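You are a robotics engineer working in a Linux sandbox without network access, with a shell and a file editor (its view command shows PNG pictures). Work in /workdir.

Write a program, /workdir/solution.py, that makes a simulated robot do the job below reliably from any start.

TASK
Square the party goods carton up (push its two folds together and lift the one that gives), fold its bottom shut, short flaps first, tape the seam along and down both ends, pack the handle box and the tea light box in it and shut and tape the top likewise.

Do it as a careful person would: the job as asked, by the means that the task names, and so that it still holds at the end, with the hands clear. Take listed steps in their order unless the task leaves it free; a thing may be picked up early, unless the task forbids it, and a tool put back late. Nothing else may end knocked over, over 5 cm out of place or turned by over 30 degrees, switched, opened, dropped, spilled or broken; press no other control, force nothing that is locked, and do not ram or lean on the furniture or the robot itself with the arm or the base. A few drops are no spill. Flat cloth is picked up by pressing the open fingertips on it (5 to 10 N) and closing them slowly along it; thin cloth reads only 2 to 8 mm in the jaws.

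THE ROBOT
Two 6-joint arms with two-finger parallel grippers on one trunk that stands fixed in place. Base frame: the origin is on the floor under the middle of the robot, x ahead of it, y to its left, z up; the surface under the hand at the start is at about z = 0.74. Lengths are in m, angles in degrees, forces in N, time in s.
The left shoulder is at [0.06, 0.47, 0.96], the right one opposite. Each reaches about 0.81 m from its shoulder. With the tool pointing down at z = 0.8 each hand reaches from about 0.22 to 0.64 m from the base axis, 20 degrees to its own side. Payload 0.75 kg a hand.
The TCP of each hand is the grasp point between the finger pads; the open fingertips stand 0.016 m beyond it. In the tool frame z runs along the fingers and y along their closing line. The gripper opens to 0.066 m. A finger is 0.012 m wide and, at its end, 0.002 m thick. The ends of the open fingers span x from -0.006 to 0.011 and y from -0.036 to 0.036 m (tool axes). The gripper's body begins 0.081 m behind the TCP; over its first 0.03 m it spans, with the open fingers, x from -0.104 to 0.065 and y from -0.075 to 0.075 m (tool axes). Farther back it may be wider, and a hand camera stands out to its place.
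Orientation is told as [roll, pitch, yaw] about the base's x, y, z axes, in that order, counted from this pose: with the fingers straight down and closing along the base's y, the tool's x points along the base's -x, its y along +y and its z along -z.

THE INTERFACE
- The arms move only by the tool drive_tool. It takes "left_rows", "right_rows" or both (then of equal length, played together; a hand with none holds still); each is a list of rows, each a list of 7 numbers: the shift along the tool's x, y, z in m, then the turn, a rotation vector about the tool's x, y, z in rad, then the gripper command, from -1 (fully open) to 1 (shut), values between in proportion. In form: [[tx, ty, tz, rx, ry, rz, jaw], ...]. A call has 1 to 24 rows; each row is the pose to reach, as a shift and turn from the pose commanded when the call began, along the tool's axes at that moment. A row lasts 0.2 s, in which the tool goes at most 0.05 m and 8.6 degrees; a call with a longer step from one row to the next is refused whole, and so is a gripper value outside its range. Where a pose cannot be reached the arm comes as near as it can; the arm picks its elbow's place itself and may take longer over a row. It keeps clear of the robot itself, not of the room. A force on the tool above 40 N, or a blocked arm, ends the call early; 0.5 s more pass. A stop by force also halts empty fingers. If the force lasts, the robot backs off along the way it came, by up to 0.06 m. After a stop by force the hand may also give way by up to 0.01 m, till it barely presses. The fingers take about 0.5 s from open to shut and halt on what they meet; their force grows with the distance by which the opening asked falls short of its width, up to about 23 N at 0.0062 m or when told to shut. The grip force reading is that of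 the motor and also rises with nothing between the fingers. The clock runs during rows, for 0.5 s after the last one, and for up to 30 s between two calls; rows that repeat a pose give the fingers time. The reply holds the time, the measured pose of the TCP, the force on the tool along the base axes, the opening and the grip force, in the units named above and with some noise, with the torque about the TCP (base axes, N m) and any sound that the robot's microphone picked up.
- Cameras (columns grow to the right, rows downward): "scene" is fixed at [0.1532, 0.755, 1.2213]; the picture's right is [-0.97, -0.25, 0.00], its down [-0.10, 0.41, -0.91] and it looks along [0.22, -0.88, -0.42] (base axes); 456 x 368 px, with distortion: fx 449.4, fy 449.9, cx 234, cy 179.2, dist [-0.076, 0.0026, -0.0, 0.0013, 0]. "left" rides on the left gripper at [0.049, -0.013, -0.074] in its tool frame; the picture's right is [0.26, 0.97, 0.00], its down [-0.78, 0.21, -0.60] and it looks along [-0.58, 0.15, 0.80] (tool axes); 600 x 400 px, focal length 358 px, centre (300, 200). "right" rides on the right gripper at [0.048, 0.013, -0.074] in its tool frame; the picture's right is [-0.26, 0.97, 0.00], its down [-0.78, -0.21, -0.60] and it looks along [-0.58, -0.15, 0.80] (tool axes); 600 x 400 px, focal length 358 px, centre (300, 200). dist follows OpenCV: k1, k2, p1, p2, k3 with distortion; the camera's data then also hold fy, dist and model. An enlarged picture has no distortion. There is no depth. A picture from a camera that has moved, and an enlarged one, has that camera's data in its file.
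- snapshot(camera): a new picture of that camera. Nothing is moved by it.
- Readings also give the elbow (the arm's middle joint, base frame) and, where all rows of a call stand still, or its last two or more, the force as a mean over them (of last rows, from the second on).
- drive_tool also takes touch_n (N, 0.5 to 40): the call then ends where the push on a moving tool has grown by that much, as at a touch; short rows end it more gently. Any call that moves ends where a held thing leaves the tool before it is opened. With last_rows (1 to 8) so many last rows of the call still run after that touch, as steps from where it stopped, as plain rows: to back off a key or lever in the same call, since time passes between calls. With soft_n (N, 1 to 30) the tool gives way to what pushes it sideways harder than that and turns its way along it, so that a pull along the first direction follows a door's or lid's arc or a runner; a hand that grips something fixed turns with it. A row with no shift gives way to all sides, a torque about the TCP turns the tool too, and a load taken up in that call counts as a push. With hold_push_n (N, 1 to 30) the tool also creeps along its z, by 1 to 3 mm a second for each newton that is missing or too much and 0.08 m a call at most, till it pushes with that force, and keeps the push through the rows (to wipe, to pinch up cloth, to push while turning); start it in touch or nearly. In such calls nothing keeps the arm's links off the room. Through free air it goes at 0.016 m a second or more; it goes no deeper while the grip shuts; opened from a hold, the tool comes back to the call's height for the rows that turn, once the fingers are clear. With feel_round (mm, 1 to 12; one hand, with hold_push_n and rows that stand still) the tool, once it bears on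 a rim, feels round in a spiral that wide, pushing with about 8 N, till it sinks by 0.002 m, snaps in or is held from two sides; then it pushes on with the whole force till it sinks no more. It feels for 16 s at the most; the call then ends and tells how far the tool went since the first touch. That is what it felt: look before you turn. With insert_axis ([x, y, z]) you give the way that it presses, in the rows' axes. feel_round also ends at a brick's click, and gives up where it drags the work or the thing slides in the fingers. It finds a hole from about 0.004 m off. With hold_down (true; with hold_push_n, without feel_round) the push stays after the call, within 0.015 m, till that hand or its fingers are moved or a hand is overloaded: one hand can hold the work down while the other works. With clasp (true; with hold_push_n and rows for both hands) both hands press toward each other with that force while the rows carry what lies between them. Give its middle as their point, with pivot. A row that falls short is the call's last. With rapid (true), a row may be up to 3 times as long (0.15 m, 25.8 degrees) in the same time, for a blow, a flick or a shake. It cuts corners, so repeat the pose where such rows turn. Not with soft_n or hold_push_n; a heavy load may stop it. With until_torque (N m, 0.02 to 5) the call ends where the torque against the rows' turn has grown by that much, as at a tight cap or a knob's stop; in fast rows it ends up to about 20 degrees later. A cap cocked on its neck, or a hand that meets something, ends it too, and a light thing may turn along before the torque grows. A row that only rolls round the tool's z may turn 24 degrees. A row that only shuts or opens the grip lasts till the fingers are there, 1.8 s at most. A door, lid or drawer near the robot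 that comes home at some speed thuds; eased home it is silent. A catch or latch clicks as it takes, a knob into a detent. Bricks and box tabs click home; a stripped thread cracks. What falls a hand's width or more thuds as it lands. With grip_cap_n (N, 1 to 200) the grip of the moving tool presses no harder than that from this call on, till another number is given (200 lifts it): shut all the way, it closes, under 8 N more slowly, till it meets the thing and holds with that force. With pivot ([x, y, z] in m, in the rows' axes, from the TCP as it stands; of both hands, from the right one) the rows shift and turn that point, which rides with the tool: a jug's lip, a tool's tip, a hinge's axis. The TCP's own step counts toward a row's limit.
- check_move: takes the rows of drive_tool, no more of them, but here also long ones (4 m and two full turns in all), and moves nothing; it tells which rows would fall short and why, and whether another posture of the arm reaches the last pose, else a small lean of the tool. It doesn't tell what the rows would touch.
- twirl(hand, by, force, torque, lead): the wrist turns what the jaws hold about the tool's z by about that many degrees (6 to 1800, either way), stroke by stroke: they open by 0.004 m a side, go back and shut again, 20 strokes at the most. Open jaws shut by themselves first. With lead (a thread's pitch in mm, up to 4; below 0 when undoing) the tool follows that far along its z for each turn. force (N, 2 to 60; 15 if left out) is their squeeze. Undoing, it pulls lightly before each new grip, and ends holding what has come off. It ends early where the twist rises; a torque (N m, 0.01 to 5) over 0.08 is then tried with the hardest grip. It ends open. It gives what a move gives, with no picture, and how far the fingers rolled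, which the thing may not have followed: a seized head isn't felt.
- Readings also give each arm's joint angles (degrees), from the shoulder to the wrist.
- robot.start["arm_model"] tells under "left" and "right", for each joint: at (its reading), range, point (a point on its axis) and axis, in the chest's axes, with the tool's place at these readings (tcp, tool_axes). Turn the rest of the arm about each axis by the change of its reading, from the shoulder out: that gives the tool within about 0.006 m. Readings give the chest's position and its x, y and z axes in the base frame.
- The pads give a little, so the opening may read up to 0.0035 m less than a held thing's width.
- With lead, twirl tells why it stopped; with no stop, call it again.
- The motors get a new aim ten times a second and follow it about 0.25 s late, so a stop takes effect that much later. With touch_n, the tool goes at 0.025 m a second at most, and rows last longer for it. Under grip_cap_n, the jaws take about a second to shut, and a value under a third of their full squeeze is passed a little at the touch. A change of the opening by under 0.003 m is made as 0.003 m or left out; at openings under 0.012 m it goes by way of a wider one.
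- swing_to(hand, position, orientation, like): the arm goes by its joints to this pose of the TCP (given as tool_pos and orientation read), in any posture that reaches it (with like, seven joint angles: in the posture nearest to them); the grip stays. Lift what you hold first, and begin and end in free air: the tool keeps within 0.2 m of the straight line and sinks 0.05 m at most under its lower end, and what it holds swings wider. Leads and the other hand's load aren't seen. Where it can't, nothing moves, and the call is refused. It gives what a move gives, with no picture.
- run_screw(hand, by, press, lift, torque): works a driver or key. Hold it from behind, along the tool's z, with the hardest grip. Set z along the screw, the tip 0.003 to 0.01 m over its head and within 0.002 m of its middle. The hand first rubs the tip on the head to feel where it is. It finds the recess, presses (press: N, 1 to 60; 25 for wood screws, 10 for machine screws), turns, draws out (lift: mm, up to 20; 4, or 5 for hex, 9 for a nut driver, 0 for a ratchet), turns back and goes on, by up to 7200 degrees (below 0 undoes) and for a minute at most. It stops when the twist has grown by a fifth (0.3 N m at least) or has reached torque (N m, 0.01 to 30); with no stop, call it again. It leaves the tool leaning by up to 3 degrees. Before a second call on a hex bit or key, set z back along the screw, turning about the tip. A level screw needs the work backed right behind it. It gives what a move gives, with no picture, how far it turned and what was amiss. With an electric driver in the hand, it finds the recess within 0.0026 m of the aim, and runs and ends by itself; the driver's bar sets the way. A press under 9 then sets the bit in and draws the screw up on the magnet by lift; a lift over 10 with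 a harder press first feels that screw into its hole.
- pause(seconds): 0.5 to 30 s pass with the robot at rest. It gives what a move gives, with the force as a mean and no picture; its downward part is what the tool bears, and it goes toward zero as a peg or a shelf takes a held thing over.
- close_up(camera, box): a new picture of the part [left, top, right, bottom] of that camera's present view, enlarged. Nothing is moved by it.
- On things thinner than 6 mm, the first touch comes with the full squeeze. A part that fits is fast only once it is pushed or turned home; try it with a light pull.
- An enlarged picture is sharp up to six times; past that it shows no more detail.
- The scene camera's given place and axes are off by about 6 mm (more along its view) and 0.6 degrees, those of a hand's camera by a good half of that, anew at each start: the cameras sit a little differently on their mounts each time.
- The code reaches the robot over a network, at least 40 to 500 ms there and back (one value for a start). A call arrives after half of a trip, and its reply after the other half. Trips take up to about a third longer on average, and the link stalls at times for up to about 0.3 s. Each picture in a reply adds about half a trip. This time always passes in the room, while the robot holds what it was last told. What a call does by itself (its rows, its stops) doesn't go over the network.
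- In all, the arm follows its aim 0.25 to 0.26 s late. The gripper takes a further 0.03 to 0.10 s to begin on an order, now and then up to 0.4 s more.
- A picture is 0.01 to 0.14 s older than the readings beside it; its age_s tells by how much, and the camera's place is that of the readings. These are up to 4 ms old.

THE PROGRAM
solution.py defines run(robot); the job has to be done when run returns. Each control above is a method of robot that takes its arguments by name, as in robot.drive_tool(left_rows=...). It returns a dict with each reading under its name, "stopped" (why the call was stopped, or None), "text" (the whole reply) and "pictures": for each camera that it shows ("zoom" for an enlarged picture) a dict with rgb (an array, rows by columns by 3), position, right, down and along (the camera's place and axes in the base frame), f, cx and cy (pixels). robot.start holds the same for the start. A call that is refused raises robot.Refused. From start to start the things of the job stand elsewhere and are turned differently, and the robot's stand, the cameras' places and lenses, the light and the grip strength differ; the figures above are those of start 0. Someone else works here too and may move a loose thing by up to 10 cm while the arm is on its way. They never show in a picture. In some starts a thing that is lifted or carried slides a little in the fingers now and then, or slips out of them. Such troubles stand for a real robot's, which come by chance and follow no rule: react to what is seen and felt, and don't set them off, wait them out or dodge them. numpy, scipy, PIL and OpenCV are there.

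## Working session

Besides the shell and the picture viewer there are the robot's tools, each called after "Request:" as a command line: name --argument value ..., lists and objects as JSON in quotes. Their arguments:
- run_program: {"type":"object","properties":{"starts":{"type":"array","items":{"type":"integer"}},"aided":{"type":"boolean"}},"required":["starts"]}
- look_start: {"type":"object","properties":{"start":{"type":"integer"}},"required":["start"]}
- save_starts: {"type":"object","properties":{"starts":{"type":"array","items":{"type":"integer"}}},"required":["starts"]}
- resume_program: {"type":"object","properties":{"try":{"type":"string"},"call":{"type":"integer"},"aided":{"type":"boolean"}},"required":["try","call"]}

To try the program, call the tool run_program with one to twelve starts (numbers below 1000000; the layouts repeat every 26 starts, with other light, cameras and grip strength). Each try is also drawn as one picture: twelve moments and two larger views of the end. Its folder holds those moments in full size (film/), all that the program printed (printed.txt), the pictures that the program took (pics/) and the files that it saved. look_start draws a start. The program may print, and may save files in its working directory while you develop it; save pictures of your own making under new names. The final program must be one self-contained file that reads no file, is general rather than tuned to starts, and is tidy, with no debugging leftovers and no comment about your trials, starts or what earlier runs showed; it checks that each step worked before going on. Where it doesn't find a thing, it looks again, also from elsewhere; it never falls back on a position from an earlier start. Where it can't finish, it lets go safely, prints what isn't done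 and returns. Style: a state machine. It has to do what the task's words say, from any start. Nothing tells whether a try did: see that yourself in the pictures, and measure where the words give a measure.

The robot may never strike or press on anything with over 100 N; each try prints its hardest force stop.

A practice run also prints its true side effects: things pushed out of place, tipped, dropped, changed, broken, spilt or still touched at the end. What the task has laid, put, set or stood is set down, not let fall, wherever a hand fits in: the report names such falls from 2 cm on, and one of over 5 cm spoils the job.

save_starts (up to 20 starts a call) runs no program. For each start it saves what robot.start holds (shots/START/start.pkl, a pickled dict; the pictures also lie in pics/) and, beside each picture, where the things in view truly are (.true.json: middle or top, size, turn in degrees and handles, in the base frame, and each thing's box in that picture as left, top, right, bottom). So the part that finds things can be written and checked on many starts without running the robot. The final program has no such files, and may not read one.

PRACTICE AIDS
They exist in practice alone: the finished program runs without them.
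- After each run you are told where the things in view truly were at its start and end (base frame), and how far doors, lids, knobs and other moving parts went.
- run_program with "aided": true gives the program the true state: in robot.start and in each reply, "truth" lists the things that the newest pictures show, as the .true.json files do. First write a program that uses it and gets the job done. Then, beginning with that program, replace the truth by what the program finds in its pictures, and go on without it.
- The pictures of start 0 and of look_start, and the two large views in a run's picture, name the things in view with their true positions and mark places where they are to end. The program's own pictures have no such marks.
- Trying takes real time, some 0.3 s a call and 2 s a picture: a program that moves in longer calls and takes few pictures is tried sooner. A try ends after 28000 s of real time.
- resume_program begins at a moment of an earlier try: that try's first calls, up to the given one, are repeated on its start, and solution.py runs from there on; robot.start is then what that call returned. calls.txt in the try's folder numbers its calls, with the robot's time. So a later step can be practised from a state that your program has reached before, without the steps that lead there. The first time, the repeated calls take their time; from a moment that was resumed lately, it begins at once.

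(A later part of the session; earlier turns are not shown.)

Request:
run_program --starts '[13,7,19,14,0,3]' --aided true

```text
start 13: the program ran to its end; ended at 366 s after 218 calls; force stops 1, the hardest at 43 N; side effects: none; picture: runs/113_start13/film.png
truly, at the start (base frame, m): party goods carton middle [0.43, -0.03, 0.742], turned -90.0 degrees; handle box middle [0.366, 0.178, 0.759], turned 103.0 degrees; party goods carton inside top [0.375, -0.03, 0.828], turned -90.0 degrees; tea light box middle [0.586, 0.275, 0.758], turned 90.0 degrees; party goods carton back bottom flap middle [0.326, -0.2, 0.752], turned to 0.0 degrees (shut 90.0, open 0.0); party goods carton front bottom flap middle [0.326, -0.03, 0.742], turned to 0.0 degrees (shut 90.0, open 0.0); party goods carton left bottom flap middle [0.33, 0.005, 0.749], turned to 0.0 degrees (shut 90.0, open 0.0); party goods carton left wall middle [0.43, 0.005, 0.749], turned to 2.0 degrees (shut 90.0, open 0.0); party goods carton back wall middle [0.43, -0.2, 0.752], turned to 178.0 degrees (shut 90.0, open 0.0); party goods carton left top flap middle [0.53, 0.005, 0.749], turned to 0.0 degrees (shut 90.0, open 0.0); party goods carton back top flap middle [0.534, -0.2, 0.752], turned to 0.0 degrees (shut 90.0, open 0.0); party goods carton front top flap middle [0.534, -0.03, 0.742], turned to 0.0 degrees (shut 90.0, open 0.0)
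truly, at the end (base frame, m): party goods carton middle [0.329, -0.301, 0.886], turned -13.0 degrees; handle box middle [0.366, 0.315, 0.759], turned 174.0 degrees; party goods carton inside top [0.348, -0.216, 0.941], turned -13.0 degrees; tea light box middle [0.549, 0.319, 0.758], turned 175.0 degrees; party goods carton back bottom flap middle [0.37, -0.15, 0.987], turned to 23.8 degrees (shut 90.0, open 0.0); party goods carton front bottom flap middle [0.335, -0.272, 0.979], turned to 43.3 degrees (shut 90.0, open 0.0); party goods carton right bottom flap middle [0.428, -0.233, 0.943], turned to 90.3 degrees (shut 90.0, open 0.0); party goods carton back wall middle [0.374, -0.133, 0.886], turned to 92.3 degrees (shut 90.0, open 0.0); party goods carton left bottom flap middle [0.274, -0.201, 0.941], turned to 93.0 degrees (shut 90.0, open 0.0); party goods carton left wall middle [0.232, -0.19, 0.886], turned to 87.7 degrees (shut 90.0, open 0.0); party goods carton front top flap middle [0.329, -0.299, 0.783], turned to 2.0 degrees (shut 90.0, open 0.0); party goods carton back top flap middle [0.374, -0.133, 0.783], turned to -0.3 degrees (shut 90.0, open 0.0); party goods carton left top flap middle [0.232, -0.19, 0.787], turned to -0.0 degrees (shut 90.0, open 0.0); blue tape gun middle [0.454, -0.501, 0.769], turned 10.0 degrees
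truly, parts that move: party goods carton back bottom flap turns from 90 (shut) to 0 (open) degrees: 0 at the start, -4.3 to 47.9 on the way, 23.8 at the end; party goods carton front bottom flap turns from 90 (shut) to 0 (open) degrees: 0 at the start, -5.6 to 78.6 on the way, 43.3 at the end; party goods carton left bottom flap turns from 90 (shut) to 0 (open) degrees: 0 at the start, 0 to 166.9 on the way, 93 at the end; party goods carton left wall turns from 90 (shut) to 0 (open) degrees: 2 at the start, 2 to 129.8 on the way, 87.7 at the end; party goods carton back wall turns from 90 (shut) to 0 (open) degrees: 178 at the start, 50.2 to 178 on the way, 92.3 at the end; party goods carton left top flap turns from 90 (shut) to 0 (open) degrees: 0 at the start, 0 to 0 on the way, -0 at the end; party goods carton back top flap turns from 90 (shut) to 0 (open) degrees: 0 at the start, -6.8 to 13.3 on the way, -0.3 at the end; party goods carton front top flap turns from 90 (shut) to 0 (open) degrees: 0 at the start, -1.9 to 5.8 on the way, 2 at the end
fold_long_flaps: stopped in row 5 (left hand): the force on the tool passed its limit at 43 N (the readings are from after the stop)
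fold_long_flaps: the left hand cannot reach [ 0.392 -0.145  0.979]
fold_long_flaps: left hand out of reach, approached as far as the arm can: row 5 (row 5: the arm is stretched
fold_long_flaps: the left hand cannot reach [ 0.399 -0.147  0.979]
END bottom recover ['fold the bottom shut', 'tape the bottom', 'pack the handle box', 'pack the tea light box', 'fold the top shut', 'tape the top', 'put the tape gun back']

start 7: the program ran to its end; ended at 329 s after 192 calls; force stops 0; side effects: none; picture: runs/113_start7/film.png
truly, at the start (base frame, m): party goods carton middle [0.387, -0.025, 0.742], turned -90.0 degrees; handle box middle [0.359, 0.245, 0.759], turned -70.0 degrees; party goods carton inside top [0.332, -0.025, 0.828], turned -90.0 degrees; tea light box middle [0.573, 0.256, 0.758], turned 177.0 degrees; party goods carton left bottom flap middle [0.287, 0.011, 0.749], turned to 0.0 degrees (shut 90.0, open 0.0); party goods carton front bottom flap middle [0.283, -0.025, 0.742], turned to 0.0 degrees (shut 90.0, open 0.0); party goods carton back bottom flap middle [0.282, -0.194, 0.752], turned to 0.0 degrees (shut 90.0, open 0.0); party goods carton left wall middle [0.387, 0.01, 0.749], turned to 2.0 degrees (shut 90.0, open 0.0); party goods carton back wall middle [0.386, -0.195, 0.752], turned to 178.0 degrees (shut 90.0, open 0.0); party goods carton left top flap middle [0.487, 0.009, 0.749], turned to 0.0 degrees (shut 90.0, open 0.0); party goods carton front top flap middle [0.491, -0.026, 0.742], turned to 0.0 degrees (shut 90.0, open 0.0); party goods carton back top flap middle [0.49, -0.196, 0.752], turned to 0.0 degrees (shut 90.0, open 0.0)
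truly, at the end (base frame, m): party goods carton middle [0.362, -0.363, 0.886], turned 7.0 degrees; handle box middle [0.37, 0.28, 0.759], turned 3.0 degrees; party goods carton inside top [0.351, -0.277, 0.941], turned 7.0 degrees; tea light box middle [0.573, 0.256, 0.758], turned 177.0 degrees; party goods carton front bottom flap middle [0.358, -0.333, 0.978], turned to 44.8 degrees (shut 90.0, open 0.0); party goods carton back bottom flap middle [0.346, -0.194, 0.99], turned to 5.9 degrees (shut 90.0, open 0.0); party goods carton right bottom flap middle [0.432, -0.264, 0.943], turned to 90.9 degrees (shut 90.0, open 0.0); party goods carton back wall middle [0.346, -0.19, 0.886], turned to 92.3 degrees (shut 90.0, open 0.0); party goods carton left bottom flap middle [0.276, -0.288, 0.943], turned to 91.0 degrees (shut 90.0, open 0.0); party goods carton front top flap middle [0.362, -0.361, 0.783], turned to 1.9 degrees (shut 90.0, open 0.0); party goods carton left wall middle [0.233, -0.292, 0.886], turned to 87.7 degrees (shut 90.0, open 0.0); party goods carton right top flap middle [0.475, -0.261, 0.787], turned to -0.0 degrees (shut 90.0, open 0.0); party goods carton back top flap middle [0.346, -0.19, 0.783], turned to 0.1 degrees (shut 90.0, open 0.0); party goods carton left top flap middle [0.233, -0.292, 0.787], turned to 0.0 degrees (shut 90.0, open 0.0); blue tape gun middle [0.438, -0.541, 0.769], turned -3.0 degrees; carton leaflet middle [0.753, -0.084, 0.873], turned -92.0 degrees
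truly, parts that move: party goods carton left bottom flap turns from 90 (shut) to 0 (open) degrees: 0 at the start, -4.2 to 162.8 on the way, 91 at the end; party goods carton front bottom flap turns from 90 (shut) to 0 (open) degrees: 0 at the start, -5.3 to 78.9 on the way, 44.8 at the end; party goods carton back bottom flap turns from 90 (shut) to 0 (open) degrees: 0 at the start, -5.3 to 12.4 on the way, 5.9 at the end; party goods carton left wall turns from 90 (shut) to 0 (open) degrees: 2 at the start, 2 to 130.4 on the way, 87.7 at the end; party goods carton back wall turns from 90 (shut) to 0 (open) degrees: 178 at the start, 49.6 to 178 on the way, 92.3 at the end; party goods carton left top flap turns from 90 (shut) to 0 (open) degrees: 0 at the start, 0 to 0 on the way, 0 at the end; party goods carton front top flap turns from 90 (shut) to 0 (open) degrees: 0 at the start, -1.1 to 4.9 on the way, 1.9 at the end; party goods carton back top flap turns from 90 (shut) to 0 (open) degrees: 0 at the start, -3.2 to 8.5 on the way, 0.1 at the end
fold_long_flaps: a long flap has escaped the hand
fold_long_flaps: left hand out of reach, approached as far as the arm can: row 4 (row 4: the arm is stretched
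fold_long_flaps: the left hand cannot reach [ 0.376 -0.198  0.979]
fold_long_flaps: the left hand cannot reach [ 0.377 -0.197  0.979]
END bottom recover ['fold the bottom shut', 'tape the bottom', 'pack the handle box', 'pack the tea light box', 'fold the top shut', 'tape the top', 'put the tape gun back']

start 19: the program ran to its end; ended at 1091 s after 530 calls; force stops 0; side effects: none; picture: runs/113_start19/film.png
truly, at the start (base frame, m): party goods carton middle [0.335, 0.013, 0.742], turned -95.0 degrees; handle box middle [0.359, 0.301, 0.759], turned 87.0 degrees; party goods carton inside top [0.281, 0.017, 0.828], turned -95.0 degrees; tea light box middle [0.482, 0.263, 0.758], turned 174.0 degrees; party goods carton left wall middle [0.338, 0.048, 0.749], turned to 2.0 degrees (shut 90.0, open 0.0); party goods carton front bottom flap middle [0.232, 0.021, 0.742], turned to 0.0 degrees (shut 90.0, open 0.0); party goods carton left bottom flap middle [0.239, 0.056, 0.749], turned to 0.0 degrees (shut 90.0, open 0.0); party goods carton back wall middle [0.322, -0.156, 0.752], turned to 178.0 degrees (shut 90.0, open 0.0); party goods carton back bottom flap middle [0.218, -0.148, 0.752], turned to 0.0 degrees (shut 90.0, open 0.0); party goods carton left top flap middle [0.438, 0.04, 0.749], turned to 0.0 degrees (shut 90.0, open 0.0); party goods carton front top flap middle [0.439, 0.005, 0.742], turned to 0.0 degrees (shut 90.0, open 0.0); party goods carton back top flap middle [0.425, -0.165, 0.752], turned to 0.0 degrees (shut 90.0, open 0.0); cord end middle [0.241, 0.623, 0.746], turned 0.0 degrees
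truly, at the end (base frame, m): party goods carton middle [0.367, -0.185, 0.802], turned 169.0 degrees; party goods carton back top flap middle [0.387, -0.056, 0.863], turned to 90.3 degrees (shut 90.0, open 0.0); party goods carton right top flap middle [0.304, -0.083, 0.859], turned to 90.7 degrees (shut 90.0, open 0.0); party goods carton front top flap middle [0.376, -0.143, 0.863], turned to 90.1 degrees (shut 90.0, open 0.0); party goods carton back wall middle [0.395, -0.013, 0.802], turned to 92.0 degrees (shut 90.0, open 0.0); party goods carton right wall middle [0.262, -0.076, 0.802], turned to 88.0 degrees (shut 90.0, open 0.0)
truly, parts that move: party goods carton left wall turns from 90 (shut) to 0 (open) degrees: 2 at the start, 2 to 135 on the way, 88 at the end; party goods carton front bottom flap turns from 90 (shut) to 0 (open) degrees: 0 at the start, -1.2 to 90.3 on the way, 89.6 at the end; party goods carton left bottom flap turns from 90 (shut) to 0 (open) degrees: 0 at the start, -4.2 to 160.9 on the way, 89.7 at the end; party goods carton back wall turns from 90 (shut) to 0 (open) degrees: 178 at the start, 45 to 178 on the way, 92 at the end; party goods carton back bottom flap turns from 90 (shut) to 0 (open) degrees: 0 at the start, 0 to 90.4 on the way, 90 at the end; party goods carton left top flap turns from 90 (shut) to 0 (open) degrees: 0 at the start, 0 to 148.9 on the way, 90 at the end; party goods carton front top flap turns from 90 (shut) to 0 (open) degrees: 0 at the start, -4.1 to 90.3 on the way, 90.1 at the end; party goods carton back top flap turns from 90 (shut) to 0 (open) degrees: 0 at the start, -1.9 to 90.3 on the way, 90.3 at the end
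rips {'far': 5, 'top': 12, 'near': 4}
pack handle box 0.003698318681062407 [-0.0147 -0.0354  0.7889]
pack tea light box 0.007471351648142055 [-0.0162  0.0322  0.7884]
rips {'far': 3, 'top': 10, 'near': 3}
END top None []

start 14: the program ran to its end; ended at 1142 s after 569 calls; force stops 0; side effects: none; picture: runs/113_start14/film.png
truly, at the start (base frame, m): party goods carton middle [0.442, -0.072, 0.742], turned -72.0 degrees; handle box middle [0.407, 0.299, 0.759], turned 96.0 degrees; party goods carton inside top [0.39, -0.089, 0.828], turned -72.0 degrees; tea light box middle [0.561, 0.269, 0.758], turned 33.0 degrees; party goods carton left bottom flap middle [0.336, -0.07, 0.749], turned to 0.0 degrees (shut 90.0, open 0.0); party goods carton front bottom flap middle [0.343, -0.104, 0.742], turned to 0.0 degrees (shut 90.0, open 0.0); party goods carton left wall middle [0.431, -0.039, 0.749], turned to 2.0 degrees (shut 90.0, open 0.0); party goods carton back bottom flap middle [0.396, -0.266, 0.752], turned to 0.0 degrees (shut 90.0, open 0.0); party goods carton back wall middle [0.495, -0.234, 0.752], turned to 178.0 degrees (shut 90.0, open 0.0); party goods carton left top flap middle [0.526, -0.008, 0.749], turned to 0.0 degrees (shut 90.0, open 0.0); party goods carton front top flap middle [0.541, -0.04, 0.742], turned to 0.0 degrees (shut 90.0, open 0.0); party goods carton back top flap middle [0.594, -0.201, 0.752], turned to -0.0 degrees (shut 90.0, open 0.0)
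truly, at the end (base frame, m): party goods carton middle [0.381, -0.186, 0.802], turned 165.0 degrees; party goods carton back top flap middle [0.411, -0.059, 0.863], turned to 90.3 degrees (shut 90.0, open 0.0); party goods carton front top flap middle [0.392, -0.144, 0.863], turned to 90.2 degrees (shut 90.0, open 0.0); party goods carton right top flap middle [0.326, -0.079, 0.857], turned to 93.1 degrees (shut 90.0, open 0.0); party goods carton back wall middle [0.422, -0.017, 0.802], turned to 91.6 degrees (shut 90.0, open 0.0); party goods carton right wall middle [0.284, -0.069, 0.802], turned to 88.4 degrees (shut 90.0, open 0.0); party goods carton left top flap middle [0.477, -0.123, 0.859], turned to 90.8 degrees (shut 90.0, open 0.0)
truly, parts that move: party goods carton left bottom flap turns from 90 (shut) to 0 (open) degrees: 0 at the start, -2 to 165.1 on the way, 89.8 at the end; party goods carton front bottom flap turns from 90 (shut) to 0 (open) degrees: 0 at the start, -2.3 to 90.4 on the way, 90 at the end; party goods carton left wall turns from 90 (shut) to 0 (open) degrees: 2 at the start, 2 to 134.7 on the way, 88.4 at the end; party goods carton back bottom flap turns from 90 (shut) to 0 (open) degrees: 0 at the start, -3.5 to 90.4 on the way, 90 at the end; party goods carton back wall turns from 90 (shut) to 0 (open) degrees: 178 at the start, 45.3 to 178 on the way, 91.6 at the end; party goods carton left top flap turns from 90 (shut) to 0 (open) degrees: 0 at the start, 0 to 148.7 on the way, 90.8 at the end; party goods carton front top flap turns from 90 (shut) to 0 (open) degrees: 0 at the start, -1.7 to 90.3 on the way, 90.2 at the end; party goods carton back top flap turns from 90 (shut) to 0 (open) degrees: -0 at the start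, -1.6 to 90.4 on the way, 90.3 at the end
fold_long_flaps: the left hand cannot reach [ 0.418 -0.068  1.058]
rips {'far': 5, 'top': 11, 'near': 3}
pack handle box -0.0009016813189376416 [-0.011  -0.0326  0.7844]
pack tea light box 0.004771351648142019 [-0.0163  0.0303  0.7857]
rips {'far': 4, 'top': 11, 'near': 3}
END top None []

start 0: the program ran to its end; ended at 608 s after 353 calls; force stops 0; side effects: parcel back bottom is still touched; tape gun is still touched; picture: runs/113_start0/film.png
truly, at the start (base frame, m): party goods carton middle [0.271, -0.126, 0.742], turned -64.0 degrees; handle box middle [0.27, 0.193, 0.759], turned -99.0 degrees; party goods carton inside top [0.222, -0.15, 0.828], turned -64.0 degrees; tea light box middle [0.443, 0.113, 0.758], turned -46.0 degrees; party goods carton left wall middle [0.255, -0.094, 0.749], turned to 2.0 degrees (shut 90.0, open 0.0); party goods carton back wall middle [0.345, -0.279, 0.752], turned to 178.0 degrees (shut 90.0, open 0.0); party goods carton front top flap middle [0.364, -0.08, 0.742], turned to 0.0 degrees (shut 90.0, open 0.0); party goods carton left top flap middle [0.345, -0.051, 0.749], turned to 0.0 degrees (shut 90.0, open 0.0); party goods carton back top flap middle [0.438, -0.233, 0.752], turned to 0.0 degrees (shut 90.0, open 0.0); party goods carton left bottom flap middle [0.165, -0.138, 0.749], turned to 0.0 degrees (shut 90.0, open 0.0); party goods carton back bottom flap middle [0.252, -0.324, 0.752], turned to 0.0 degrees (shut 90.0, open 0.0)
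truly, at the end (base frame, m): handle box middle [0.554, 0.212, 0.759], turned 3.0 degrees; party goods carton inside top [0.376, -0.125, 0.941], turned -15.0 degrees; tea light box middle [0.366, 0.212, 0.758], turned 4.0 degrees; party goods carton left bottom flap middle [0.303, -0.107, 0.942], turned to 91.6 degrees (shut 90.0, open 0.0); party goods carton left wall middle [0.261, -0.094, 0.886], turned to 87.8 degrees (shut 90.0, open 0.0); party goods carton back bottom flap middle [0.393, -0.084, 0.947], turned to 90.3 degrees (shut 90.0, open 0.0); party goods carton front bottom flap middle [0.365, -0.167, 0.947], turned to 89.9 degrees (shut 90.0, open 0.0); blue tape gun middle [0.524, -0.164, 1.113], turned -7.0 degrees; party goods carton back wall middle [0.404, -0.042, 0.886], turned to 92.2 degrees (shut 90.0, open 0.0); party goods carton left top flap middle [0.261, -0.094, 0.786], turned to 0.0 degrees (shut 90.0, open 0.0); party goods carton back top flap middle [0.404, -0.042, 0.783], turned to -0.9 degrees (shut 90.0, open 0.0); carton leaflet middle [0.694, -0.292, 0.873], turned -97.0 degrees
truly, parts that move: party goods carton left wall turns from 90 (shut) to 0 (open) degrees: 2 at the start, 2 to 133.6 on the way, 87.8 at the end; party goods carton back wall turns from 90 (shut) to 0 (open) degrees: 178 at the start, 46.4 to 178 on the way, 92.2 at the end; party goods carton front top flap turns from 90 (shut) to 0 (open) degrees: 0 at the start, -1.6 to 5.9 on the way, 5.9 at the end; party goods carton left top flap turns from 90 (shut) to 0 (open) degrees: 0 at the start, 0 to 0 on the way, 0 at the end; party goods carton back top flap turns from 90 (shut) to 0 (open) degrees: 0 at the start, -2.7 to 4.6 on the way, -0.9 at the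 end; party goods carton left bottom flap turns from 90 (shut) to 0 (open) degrees: 0 at the start, -2.7 to 163.4 on the way, 91.6 at the end; party goods carton back bottom flap turns from 90 (shut) to 0 (open) degrees: 0 at the start, -2.2 to 90.3 on the way, 90.3 at the end; party goods carton front bottom flap turns from 90 (shut) to 0 (open) degrees: 0 at the start, -2.6 to 90.3 on the way, 89.9 at the end
rips {'far': 4, 'top': 11, 'near': 1}
tape_far_end: the roller is not seen
tape_far_end: the roller is not seen
tape_far_end: the roller is not seen
tape_far_end: the roller is not seen
END bottom recover ['tape the bottom', 'pack the handle box', 'pack the tea light box', 'fold the top shut', 'tape the top', 'put the tape gun back']

start 3: the program ran to its end; ended at 323 s after 189 calls; force stops 0; side effects: none; picture: runs/113_start3/film.png
truly, at the start (base frame, m): party goods carton middle [0.53, -0.24, 0.742], turned -103.0 degrees; handle box middle [0.357, 0.129, 0.759], turned 51.0 degrees; party goods carton inside top [0.477, -0.227, 0.828], turned -103.0 degrees; tea light box middle [0.533, 0.037, 0.758], turned -1.0 degrees; party goods carton front bottom flap middle [0.429, -0.216, 0.742], turned to 0.0 degrees (shut 90.0, open 0.0); party goods carton left bottom flap middle [0.441, -0.183, 0.749], turned to 0.0 degrees (shut 90.0, open 0.0); party goods carton back bottom flap middle [0.39, -0.381, 0.752], turned to 0.0 degrees (shut 90.0, open 0.0); party goods carton right bottom flap middle [0.385, -0.416, 0.745], turned to -0.0 degrees (shut 90.0, open 0.0); party goods carton left wall middle [0.538, -0.206, 0.749], turned to 2.0 degrees (shut 90.0, open 0.0); party goods carton back wall middle [0.491,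 -0.405, 0.752], turned to 178.0 degrees (shut 90.0, open 0.0); party goods carton left top flap middle [0.635, -0.229, 0.749], turned to 0.0 degrees (shut 90.0, open 0.0); party goods carton front top flap middle [0.631, -0.264, 0.742], turned to 0.0 degrees (shut 90.0, open 0.0); party goods carton back top flap middle [0.592, -0.429, 0.752], turned to 0.0 degrees (shut 90.0, open 0.0)
truly, at the end (base frame, m): party goods carton middle [0.326, -0.285, 0.886], turned -16.0 degrees; handle box middle [0.37, 0.214, 0.759], turned -1.0 degrees; party goods carton inside top [0.35, -0.202, 0.941], turned -16.0 degrees; tea light box middle [0.554, 0.215, 0.758], turned 0.0 degrees; party goods carton back bottom flap middle [0.379, -0.124, 0.99], turned to 4.8 degrees (shut 90.0, open 0.0); party goods carton front bottom flap middle [0.335, -0.257, 0.978], turned to 44.0 degrees (shut 90.0, open 0.0); party goods carton left bottom flap middle [0.277, -0.183, 0.941], turned to 92.5 degrees (shut 90.0, open 0.0); party goods carton back wall middle [0.38, -0.12, 0.886], turned to 92.3 degrees (shut 90.0, open 0.0); party goods carton left wall middle [0.236, -0.169, 0.886], turned to 87.7 degrees (shut 90.0, open 0.0)
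truly, parts that move: party goods carton front bottom flap turns from 90 (shut) to 0 (open) degrees: 0 at the start, -12.3 to 85.2 on the way, 44 at the end; party goods carton left bottom flap turns from 90 (shut) to 0 (open) degrees: 0 at the start, -0.8 to 165.1 on the way, 92.5 at the end; party goods carton back bottom flap turns from 90 (shut) to 0 (open) degrees: 0 at the start, -12.8 to 5.8 on the way, 4.8 at the end; party goods carton right bottom flap turns from 90 (shut) to 0 (open) degrees: -0 at the start, -0.8 to 164.5 on the way, 94.7 at the end; party goods carton left wall turns from 90 (shut) to 0 (open) degrees: 2 at the start, 2 to 126.8 on the way, 87.7 at the end; party goods carton back wall turns from 90 (shut) to 0 (open) degrees: 178 at the start, 53.2 to 178 on the way, 92.3 at the end; party goods carton left top flap turns from 90 (shut) to 0 (open) degrees: 0 at the start, 0 to 0 on the way, 0 at the end; party goods carton front top flap turns from 90 (shut) to 0 (open) degrees: 0 at the start, -4.7 to 4 on the way, 2.3 at the end
fold_long_flaps: the left hand cannot reach [ 0.42  -0.067  1.058]
fold_long_flaps: the left hand cannot reach [ 0.433 -0.058  1.103]
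fold_long_flaps: the left hand cannot reach [ 0.431 -0.057  1.103]
fold_long_flaps: the left hand cannot reach [ 0.431 -0.057  1.103]
END bottom recover ['fold the bottom shut', 'tape the bottom', 'pack the handle box', 'pack the tea light box', 'fold the top shut', 'tape the top', 'put the tape gun back']
```

View /workdir/runs/113_start19/film.png

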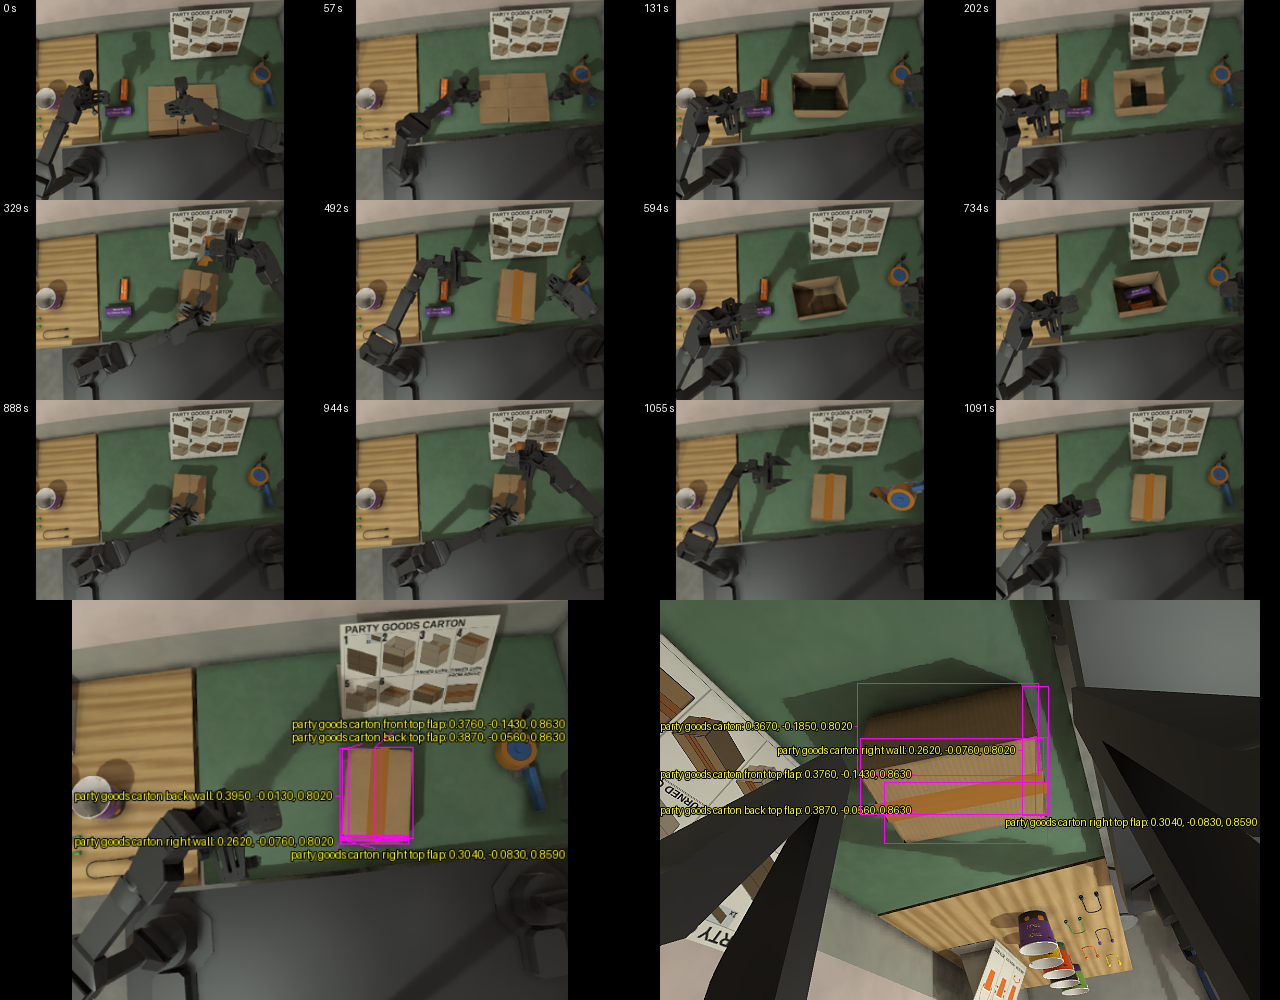

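```bash
cd /workdir; for s in 13 7 3 14 19; do echo "--- $s"; awk '/bottom turn_for_taping/{p=1} p{print} /take_gun|END/{if(p)exit}' runs/113_start$s/log.txt | cut -c1-190 | head -14; done
```

```text
--- 13
== [144] bottom turn_for_taping t=240
   [148] standing (399 -38 87.7) skew -2 short [101. 104.] long [ 0. -1.] | lbf=104 lw=88 rbf=105 sup 0.81
flap 0.0024
== [155] bottom turn_for_taping t=261
   [159] standing (386 -125 165.1)err(5 0 -0.9) skew -3 short [96. 93.] long [-0. -0.] | lbf=99 lw=88 sup 0.77
flap 0.0024
== [167] bottom turn_for_taping t=279
   [171] standing (368 -118 164.4)err(4 2 -0.6) skew -3 short [83. 88.] long [ 1. -1.] | lbf=99 lw=88 sup 0.78
== [171] bottom fold_long_flaps t=282
   !! ('stopped in row 5 (left hand): the force on the tool passed its limit at 43 N (the readings are from after the stop)',) [('fold_long_flaps', 1819), ('shut_long_flaps', 1159), ('hold_s
fold_long_flaps: stopped in row 5 (left hand): the force on the tool passed its limit at 43 N (the readings are from after the stop)
== [183] bottom recover t=310
   left [ 0.2974 -0.093   1.0013] [73.0, 33.9, 0.0, 57.6, -20.9, 61.5, 42.3] [-0.8, 4.8, 3.2] 0.0655
   right [ 0.3899 -0.1729  0.9552] [29.2, 3.9, 0.0, 117.4, 53.5, 37.9, -83.7] [-0.5, -2.6, 2.8] 0.0658
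--- 7
== [112] bottom turn_for_taping t=192
   [116] standing (395 -37 90.2) skew -2 short [94. 87.] long [ 1. -2.] | lbf=103 lw=88 rbf=103 sup 0.87
flap 0.0026
== [122] bottom turn_for_taping t=210
   [126] standing (348 -131 169.2)err(3 5 0.2) skew -2 short [ 86. 108.] long [-0. -1.] | lbf=97 rbf=97 sup 0.88
flap 0.0026
== [133] bottom turn_for_taping t=227
   [137] standing (365 -121 169.0)err(9 4 -0.0) skew -3 short [ 84. 102.] long [ 0. -1.] | lbf=91 lw=88 rbf=91 sup 0.87
== [137] bottom fold_long_flaps t=231
   [156] standing (337 -213 186.9)err(-9 7 -1.1) skew -1 short [86. 86.] long [51. 47.] | bbf=7 fbf=46 ftf=2 lbf=91 lw=88 rbf=94 sup 0.78 0.79
   !! ('a long flap has escaped the hand',) [('fold_long_flaps', 1821)]
fold_long_flaps: a long flap has escaped the hand
== [156] bottom recover t=266
   left [ 0.2739 -0.1027  0.941 ] [76.0, 41.6, 0.0, 53.7, -22.3, 66.1, 48.5] [-0.3, 0.5, 3.0] 0.0656
--- 3
== [150] bottom turn_for_taping t=261
   [154] standing (406 -47 91.1) skew -2 short [95. 97.] long [-0. -1.] | lbf=108 lw=88 rbf=109 sup 0.79
flap 0.0024
== [161] bottom turn_for_taping t=280
   [165] standing (371 -134 164.8)err(7 -1 -0.2) skew -3 short [95. 95.] long [ 1. -1.] | lbf=97 lw=88 rbf=97 sup 0.77
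== [165] bottom fold_long_flaps t=284
   !! ('the left hand cannot reach [ 0.42  -0.067  1.058]',) [('fold_long_flaps', 1819), ('shut_long_flaps', 1157)]
fold_long_flaps: the left hand cannot reach [ 0.42  -0.067  1.058]
== [172] bottom recover t=300
   left [ 0.4124 -0.1016  0.9233] [48.5, 63.3, 0.0, 20.8, 36.7, 74.7, -58.4] [8.6, -8.8, 0.8] 0.066
   right [ 0.3905 -0.1785  0.9591] [27.9, 3.3, 0.0, 117.6, 54.1, 39.3, -85.3] [2.1, 0.4, 6.6] 0.0658
== [175] bottom fold_long_flaps t=307
   [179] standing (359 -206 163.8) skew -2 short [95. 96.] long [44.  5.] | bbf=5 fbf=44 lbf=92 lw=88 rbf=95 sup 0.76 0.63
   !! ('the left hand cannot reach [ 0.433 -0.058  1.103]',) [('fold_long_flaps', 1819), ('shut_long_flaps', 1154), ('break_creases', 1102), ('swing', 317)]
--- 14
== [148] bottom turn_for_taping t=283
   [152] standing (395 -40 90.1) skew -2 short [89. 93.] long [ 0. -2.] | lbf=106 lw=88 rbf=107 sup 0.83
flap 0.0024
== [163] bottom turn_for_taping t=311
   [167] standing (372 -136 166.8)err(6 0 0.8) skew -3 short [ 77. 119.] long [ 2. -0.] | lbf=94 rbf=94 sup 0.81
== [167] bottom fold_long_flaps t=314
   !! ('the left hand cannot reach [ 0.418 -0.068  1.058]',) [('fold_long_flaps', 1819), ('shut_long_flaps', 1157)]
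fold_long_flaps: the left hand cannot reach [ 0.418 -0.068  1.058]
== [174] bottom recover t=333
   left [ 0.4077 -0.1126  0.9657] [49.4, 59.2, 0.0, 22.4, 37.3, 71.8, -59.3] [4.8, -6.1, 16.6] 0.0658
   right [ 0.4015 -0.1849  0.97  ] [25.9, 3.2, 0.0, 115.9, 54.5, 41.4, -86.4] [-0.4, -3.0, 13.6] 0.066
== [177] bottom fold_long_flaps t=341
   [181] standing (369 -133 168.2)err(3 6 1.2) skew 0 short [87. 91.] long [51. 48.] | bbf=47 fbf=47 lbf=93 lw=90 rbf=93 sup 0.65 0.86
   [197] standing (372 -131 165.9)err(4 4 -0.1) skew -1 short [87. 87.] long [92. 93.] | bbf=90 btf=2 fbf=90 lbf=93 lw=88 rbf=93 sup 0.95 0.91
--- 19
== [98] bottom turn_for_taping t=202
   [102] standing (393 -40 89.2) skew -2 short [ 88. 105.] long [3. 0.] | lbf=103 lw=88 rbf=103 sup 0.88
flap 0.0026
== [109] bottom turn_for_taping t=226
   [113] standing (375 -135 169.7)err(10 -0 -0.3) skew -3 short [80. 93.] long [ 1. -1.] | lbf=93 rbf=94 sup 0.85
== [113] bottom fold_long_flaps t=229
   [130] standing (364 -140 167.2)err(-2 -2 0.2) skew -1 short [86. 87.] long [92. 94.] | bbf=90 btf=-2 fbf=88 ftf=10 lbf=91 lw=88 rbf=93 sup 0.88 0.82
== [130] bottom take_gun t=268
```

```bash
cd /workdir; for s in 13 7 3 14 19 0; do echo "--- $s"; grep "break_creases\|shut_long\|hold_seam" runs/113_start$s/trace.txt | head -13 | cut -c1-130; done
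```

```text
--- 13
[172] break_creases:1102 l (437 22 1091) d(-0 2 -0) F(-7 6 -1) w66 r (355 -277 1094) d(-1 -4 2) F(0 -1 3) w66   
[173] break_creases:1103 l (429 -1 1013) d(-2 -1 4) F(0 0 3) w66 r (361 -252 1013) d(-0 0 4) F(1 1 4) w66   
[174] break_creases:1104 l (431 -1 1008) d(-2 -0 3) F(-2 2 2) w66 r (362 -252 1009) d(1 0 4) F(1 1 4) w66   
[175] break_creases:1105 l (425 -28 1018) d(3 4 -1) F(-4 5 1) w66 r (373 -210 991) d(-1 -3 2) F(-6 -5 2) w66   
[176] break_creases:1107 l (437 -54 985) d(24 12 18) F(11 -2 14) w66   
[177] break_creases:1108 r (392 -179 992) d(7 -11 7) F(-4 -11 7) w66   
[178] shut_long_flaps:1155 l (403 -97 925) d(1 -1 5) F(1 -0 3) w66 r (389 -153 949) d(4 3 14) F(3 1 10) w66   
[179] shut_long_flaps:1157 l (415 -60 1046) d(0 1 1) F(-10 9 -4) w66   
[180] hold_seam:1170 l (305 -52 1037) d(-1 -2 -13) F(6 -14 3) w66   
[181] hold_seam:1171 l (305 -59 1014) d(2 0 5) F(1 -3 4) w66   
[182] hold_seam:1173 l (301 -93 986) d(8 4 29) F(-5 20 16) w64   
[183] hold_seam:1175 l (302 -97 986) d(12 -3 63) F(-1 5 3) w66 stopped in row 5 (left hand): the force on the tool passed its limi
[191] break_creases:1102 l (408 -66 1092) d(-1 3 0) F(-10 10 -5) w66 r (345 -375 1098) d(2 -10 6) F(-0 -0 4) w66   
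--- 7
[138] break_creases:1102 l (423 25 1095) d(-1 2 3) F(-2 2 1) w66 r (363 -278 1095) d(-2 -2 3) F(-1 -0 2) w66   
[139] break_creases:1103 l (419 -1 1014) d(-0 -2 5) F(0 -1 2) w66 r (370 -253 1013) d(0 2 4) F(1 1 2) w66   
[140] break_creases:1104 l (420 3 1009) d(-0 -1 4) F(-0 -1 3) w66 r (370 -254 1009) d(0 2 3) F(-0 2 3) w66   
[141] break_creases:1105 l (411 -29 1018) d(-2 2 -0) F(-8 6 1) w66 r (376 -209 990) d(-2 0 1) F(-5 -3 1) w66   
[142] break_creases:1107 l (422 -52 952) d(16 13 -15) F(12 -4 1) w66   
[143] break_creases:1108 r (394 -178 992) d(8 -9 7) F(-2 -7 5) w66   
[144] shut_long_flaps:1155 l (400 -96 924) d(2 0 4) F(3 -3 2) w66 r (389 -154 947) d(4 3 12) F(-1 0 6) w66   
[145] shut_long_flaps:1157 l (409 -60 1042) d(1 -1 -3) F(-10 9 -6) w66   
[146] hold_seam:1170 l (298 -60 1037) d(0 -4 -13) F(5 -16 3) w66   
[147] hold_seam:1171 l (300 -66 1016) d(4 1 6) F(1 -3 7) w65   
[148] hold_seam:1172 l (300 -66 1016) d(8 1 6) F(-0 3 4) w65   
[149] hold_seam:1172 l (300 -65 1013) d(11 3 3) F(4 -6 6) w65   
[150] hold_seam:1172 l (296 -67 1013) d(11 3 3) F(3 -0 4) w65   
--- 3
[166] break_creases:1102 l (437 9 1093) d(-3 4 1) F(-11 7 -4) w66 r (360 -291 1095) d(-1 -3 3) F(-0 -0 3) w66   
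[167] break_creases:1103 l (432 -16 1014) d(-3 -1 5) F(-4 2 2) w66 r (366 -266 1013) d(-0 1 4) F(0 0 4) w66   
[168] break_creases:1104 l (434 -14 1007) d(-2 1 3) F(-7 4 1) w66 r (366 -267 1009) d(-0 1 4) F(0 1 3) w66   
[169] break_creases:1105 l (424 -45 1022) d(-1 2 3) F(-6 5 -0) w66 r (376 -224 991) d(-2 -2 1) F(-6 -3 0) w66   
[170] break_creases:1107 l (441 -63 952) d(24 18 -15) F(17 -6 1) w66   
[171] break_creases:1108 r (395 -195 992) d(6 -11 6) F(-5 -12 8) w66   
[172] shut_long_flaps:1155 l (410 -110 909) d(3 2 -10) F(9 -9 1) w66 r (393 -170 946) d(4 1 10) F(2 0 7) w66   
--- 14
[168] break_creases:1102 l (436 7 1091) d(0 2 -0) F(-8 6 -1) w66 r (366 -296 1095) d(0 -5 3) F(1 -0 4) w66   
[169] break_creases:1103 l (431 -18 1013) d(-0 -2 4) F(0 -1 3) w66 r (371 -270 1015) d(-0 -0 5) F(1 1 2) w66   
[170] break_creases:1104 l (430 -16 1009) d(-1 -2 4) F(1 -2 2) w66 r (370 -271 1008) d(-0 -1 4) F(2 0 2) w66   
[171] break_creases:1105 l (423 -47 1019) d(-0 1 1) F(-7 6 1) w66 r (379 -225 992) d(-2 -1 2) F(-5 -3 1) w66   
[172] break_creases:1107 l (444 -66 954) d(29 16 -12) F(12 -3 1) w66   
[173] break_creases:1108 r (399 -197 992) d(8 -12 6) F(-1 -10 8) w66   
[174] shut_long_flaps:1155 l (406 -122 952) d(-1 -9 34) F(5 -6 17) w66 r (404 -176 957) d(14 -3 21) F(-0 -3 14) w66   
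[182] break_creases:1102 l (428 12 1095) d(-1 3 3) F(0 0 2) w66 r (364 -290 1096) d(-2 -2 5) F(1 -1 3) w66   
[183] break_creases:1103 l (426 -13 1013) d(2 -1 4) F(0 -1 3) w66 r (371 -264 1012) d(-1 3 3) F(0 0 2) w66   
[184] break_creases:1104 l (424 -11 1007) d(1 -1 2) F(2 -1 2) w66 r (370 -266 1010) d(-1 4 3) F(1 0 3) w66   
[185] break_creases:1105 l (418 -42 1018) d(0 1 -1) F(-4 5 1) w66 r (377 -221 992) d(-4 0 3) F(-5 -2 1) w66   
[186] break_creases:1107 l (410 -81 963) d(-1 -3 -4) F(10 -10 4) w66   
[187] break_creases:1108 r (387 -181 992) d(-2 1 6) F(-2 -0 3) w66   
--- 19
[114] break_creases:1102 l (432 9 1090) d(1 0 -2) F(-8 5 -3) w66 r (374 -293 1095) d(-2 -3 3) F(0 -2 3) w66   
[115] break_creases:1103 l (428 -13 1010) d(1 -1 1) F(-1 0 2) w66 r (380 -269 1013) d(-0 -0 4) F(0 0 3) w66   
[116] break_creases:1104 l (428 -13 1010) d(2 -1 2) F(1 -2 3) w66 r (381 -269 1010) d(0 -0 5) F(1 -1 4) w66   
[117] break_creases:1105 l (422 -44 1016) d(0 0 -3) F(-9 7 -0) w66 r (385 -223 992) d(-4 -0 2) F(-6 -2 0) w66   
[118] break_creases:1107 l (425 -75 973) d(10 3 6) F(10 -5 8) w66   
[119] break_creases:1108 r (402 -189 997) d(5 -5 11) F(-1 -5 8) w65   
[120] shut_long_flaps:1155 l (438 -98 949) d(30 12 30) F(1 7 15) w66 r (407 -172 959) d(12 -2 24) F(-1 -6 20) w65   
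[121] shut_long_flaps:1157 l (417 -75 1043) d(1 -1 -2) F(-11 11 -4) w66   
[122] hold_seam:1170 l (306 -76 1034) d(-1 -4 -15) F(5 -15 3) w66   
[123] hold_seam:1171 l (306 -83 1006) d(1 -2 -3) F(3 -7 3) w66   
[124] hold_seam:1172 l (305 -82 1003) d(1 -2 -7) F(3 -11 4) w66   
[125] hold_seam:1173 l (301 -116 962) d(4 3 4) F(-5 18 3) w66   
[126] hold_seam:1175 l (301 -119 959) d(6 -3 37) F(-1 -3 29) w66   
--- 0
[170] break_creases:1102 l (436 17 1094) d(-2 1 2) F(1 -0 3) w66 r (375 -284 1095) d(-1 -2 4) F(1 -1 4) w66   
[171] break_creases:1103 l (430 -6 1014) d(-3 -1 5) F(-0 -0 2) w66 r (382 -261 1014) d(1 0 5) F(1 1 2) w66   
[172] break_creases:1104 l (431 -5 1005) d(-4 -1 1) F(-5 3 2) w66 r (381 -261 1009) d(1 0 5) F(1 -1 3) w66   
[173] break_creases:1104 l (434 -5 1008) d(-3 -0 1) F(-8 4 2) w66 r (381 -261 1009) d(1 -0 4) F(2 -0 3) w66   
[174] break_creases:1105 l (424 -37 1019) d(-2 0 1) F(-6 6 -0) w66 r (386 -216 990) d(-4 -0 0) F(-6 -2 -0) w66   
[175] break_creases:1107 l (426 -72 978) d(6 -1 11) F(8 -6 10) w66   
[176] break_creases:1108 r (402 -183 992) d(4 -7 6) F(-2 -5 6) w66   
[177] shut_long_flaps:1155 l (410 -114 948) d(-2 -11 29) F(-4 3 12) w66 r (405 -161 954) d(8 2 19) F(0 -2 14) w65   
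[178] shut_long_flaps:1157 l (421 -67 1046) d(1 -0 1) F(-10 10 -4) w66   
[179] hold_seam:1170 l (313 -66 1037) d(2 -3 -13) F(4 -10 1) w66   
[180] hold_seam:1171 l (311 -73 1009) d(2 -0 -1) F(2 -6 3) w66   
[181] hold_seam:1172 l (309 -73 1008) d(1 -1 -1) F(2 -6 3) w66   
[182] hold_seam:1173 l (302 -109 963) d(2 2 6) F(-4 14 1) w66   
```

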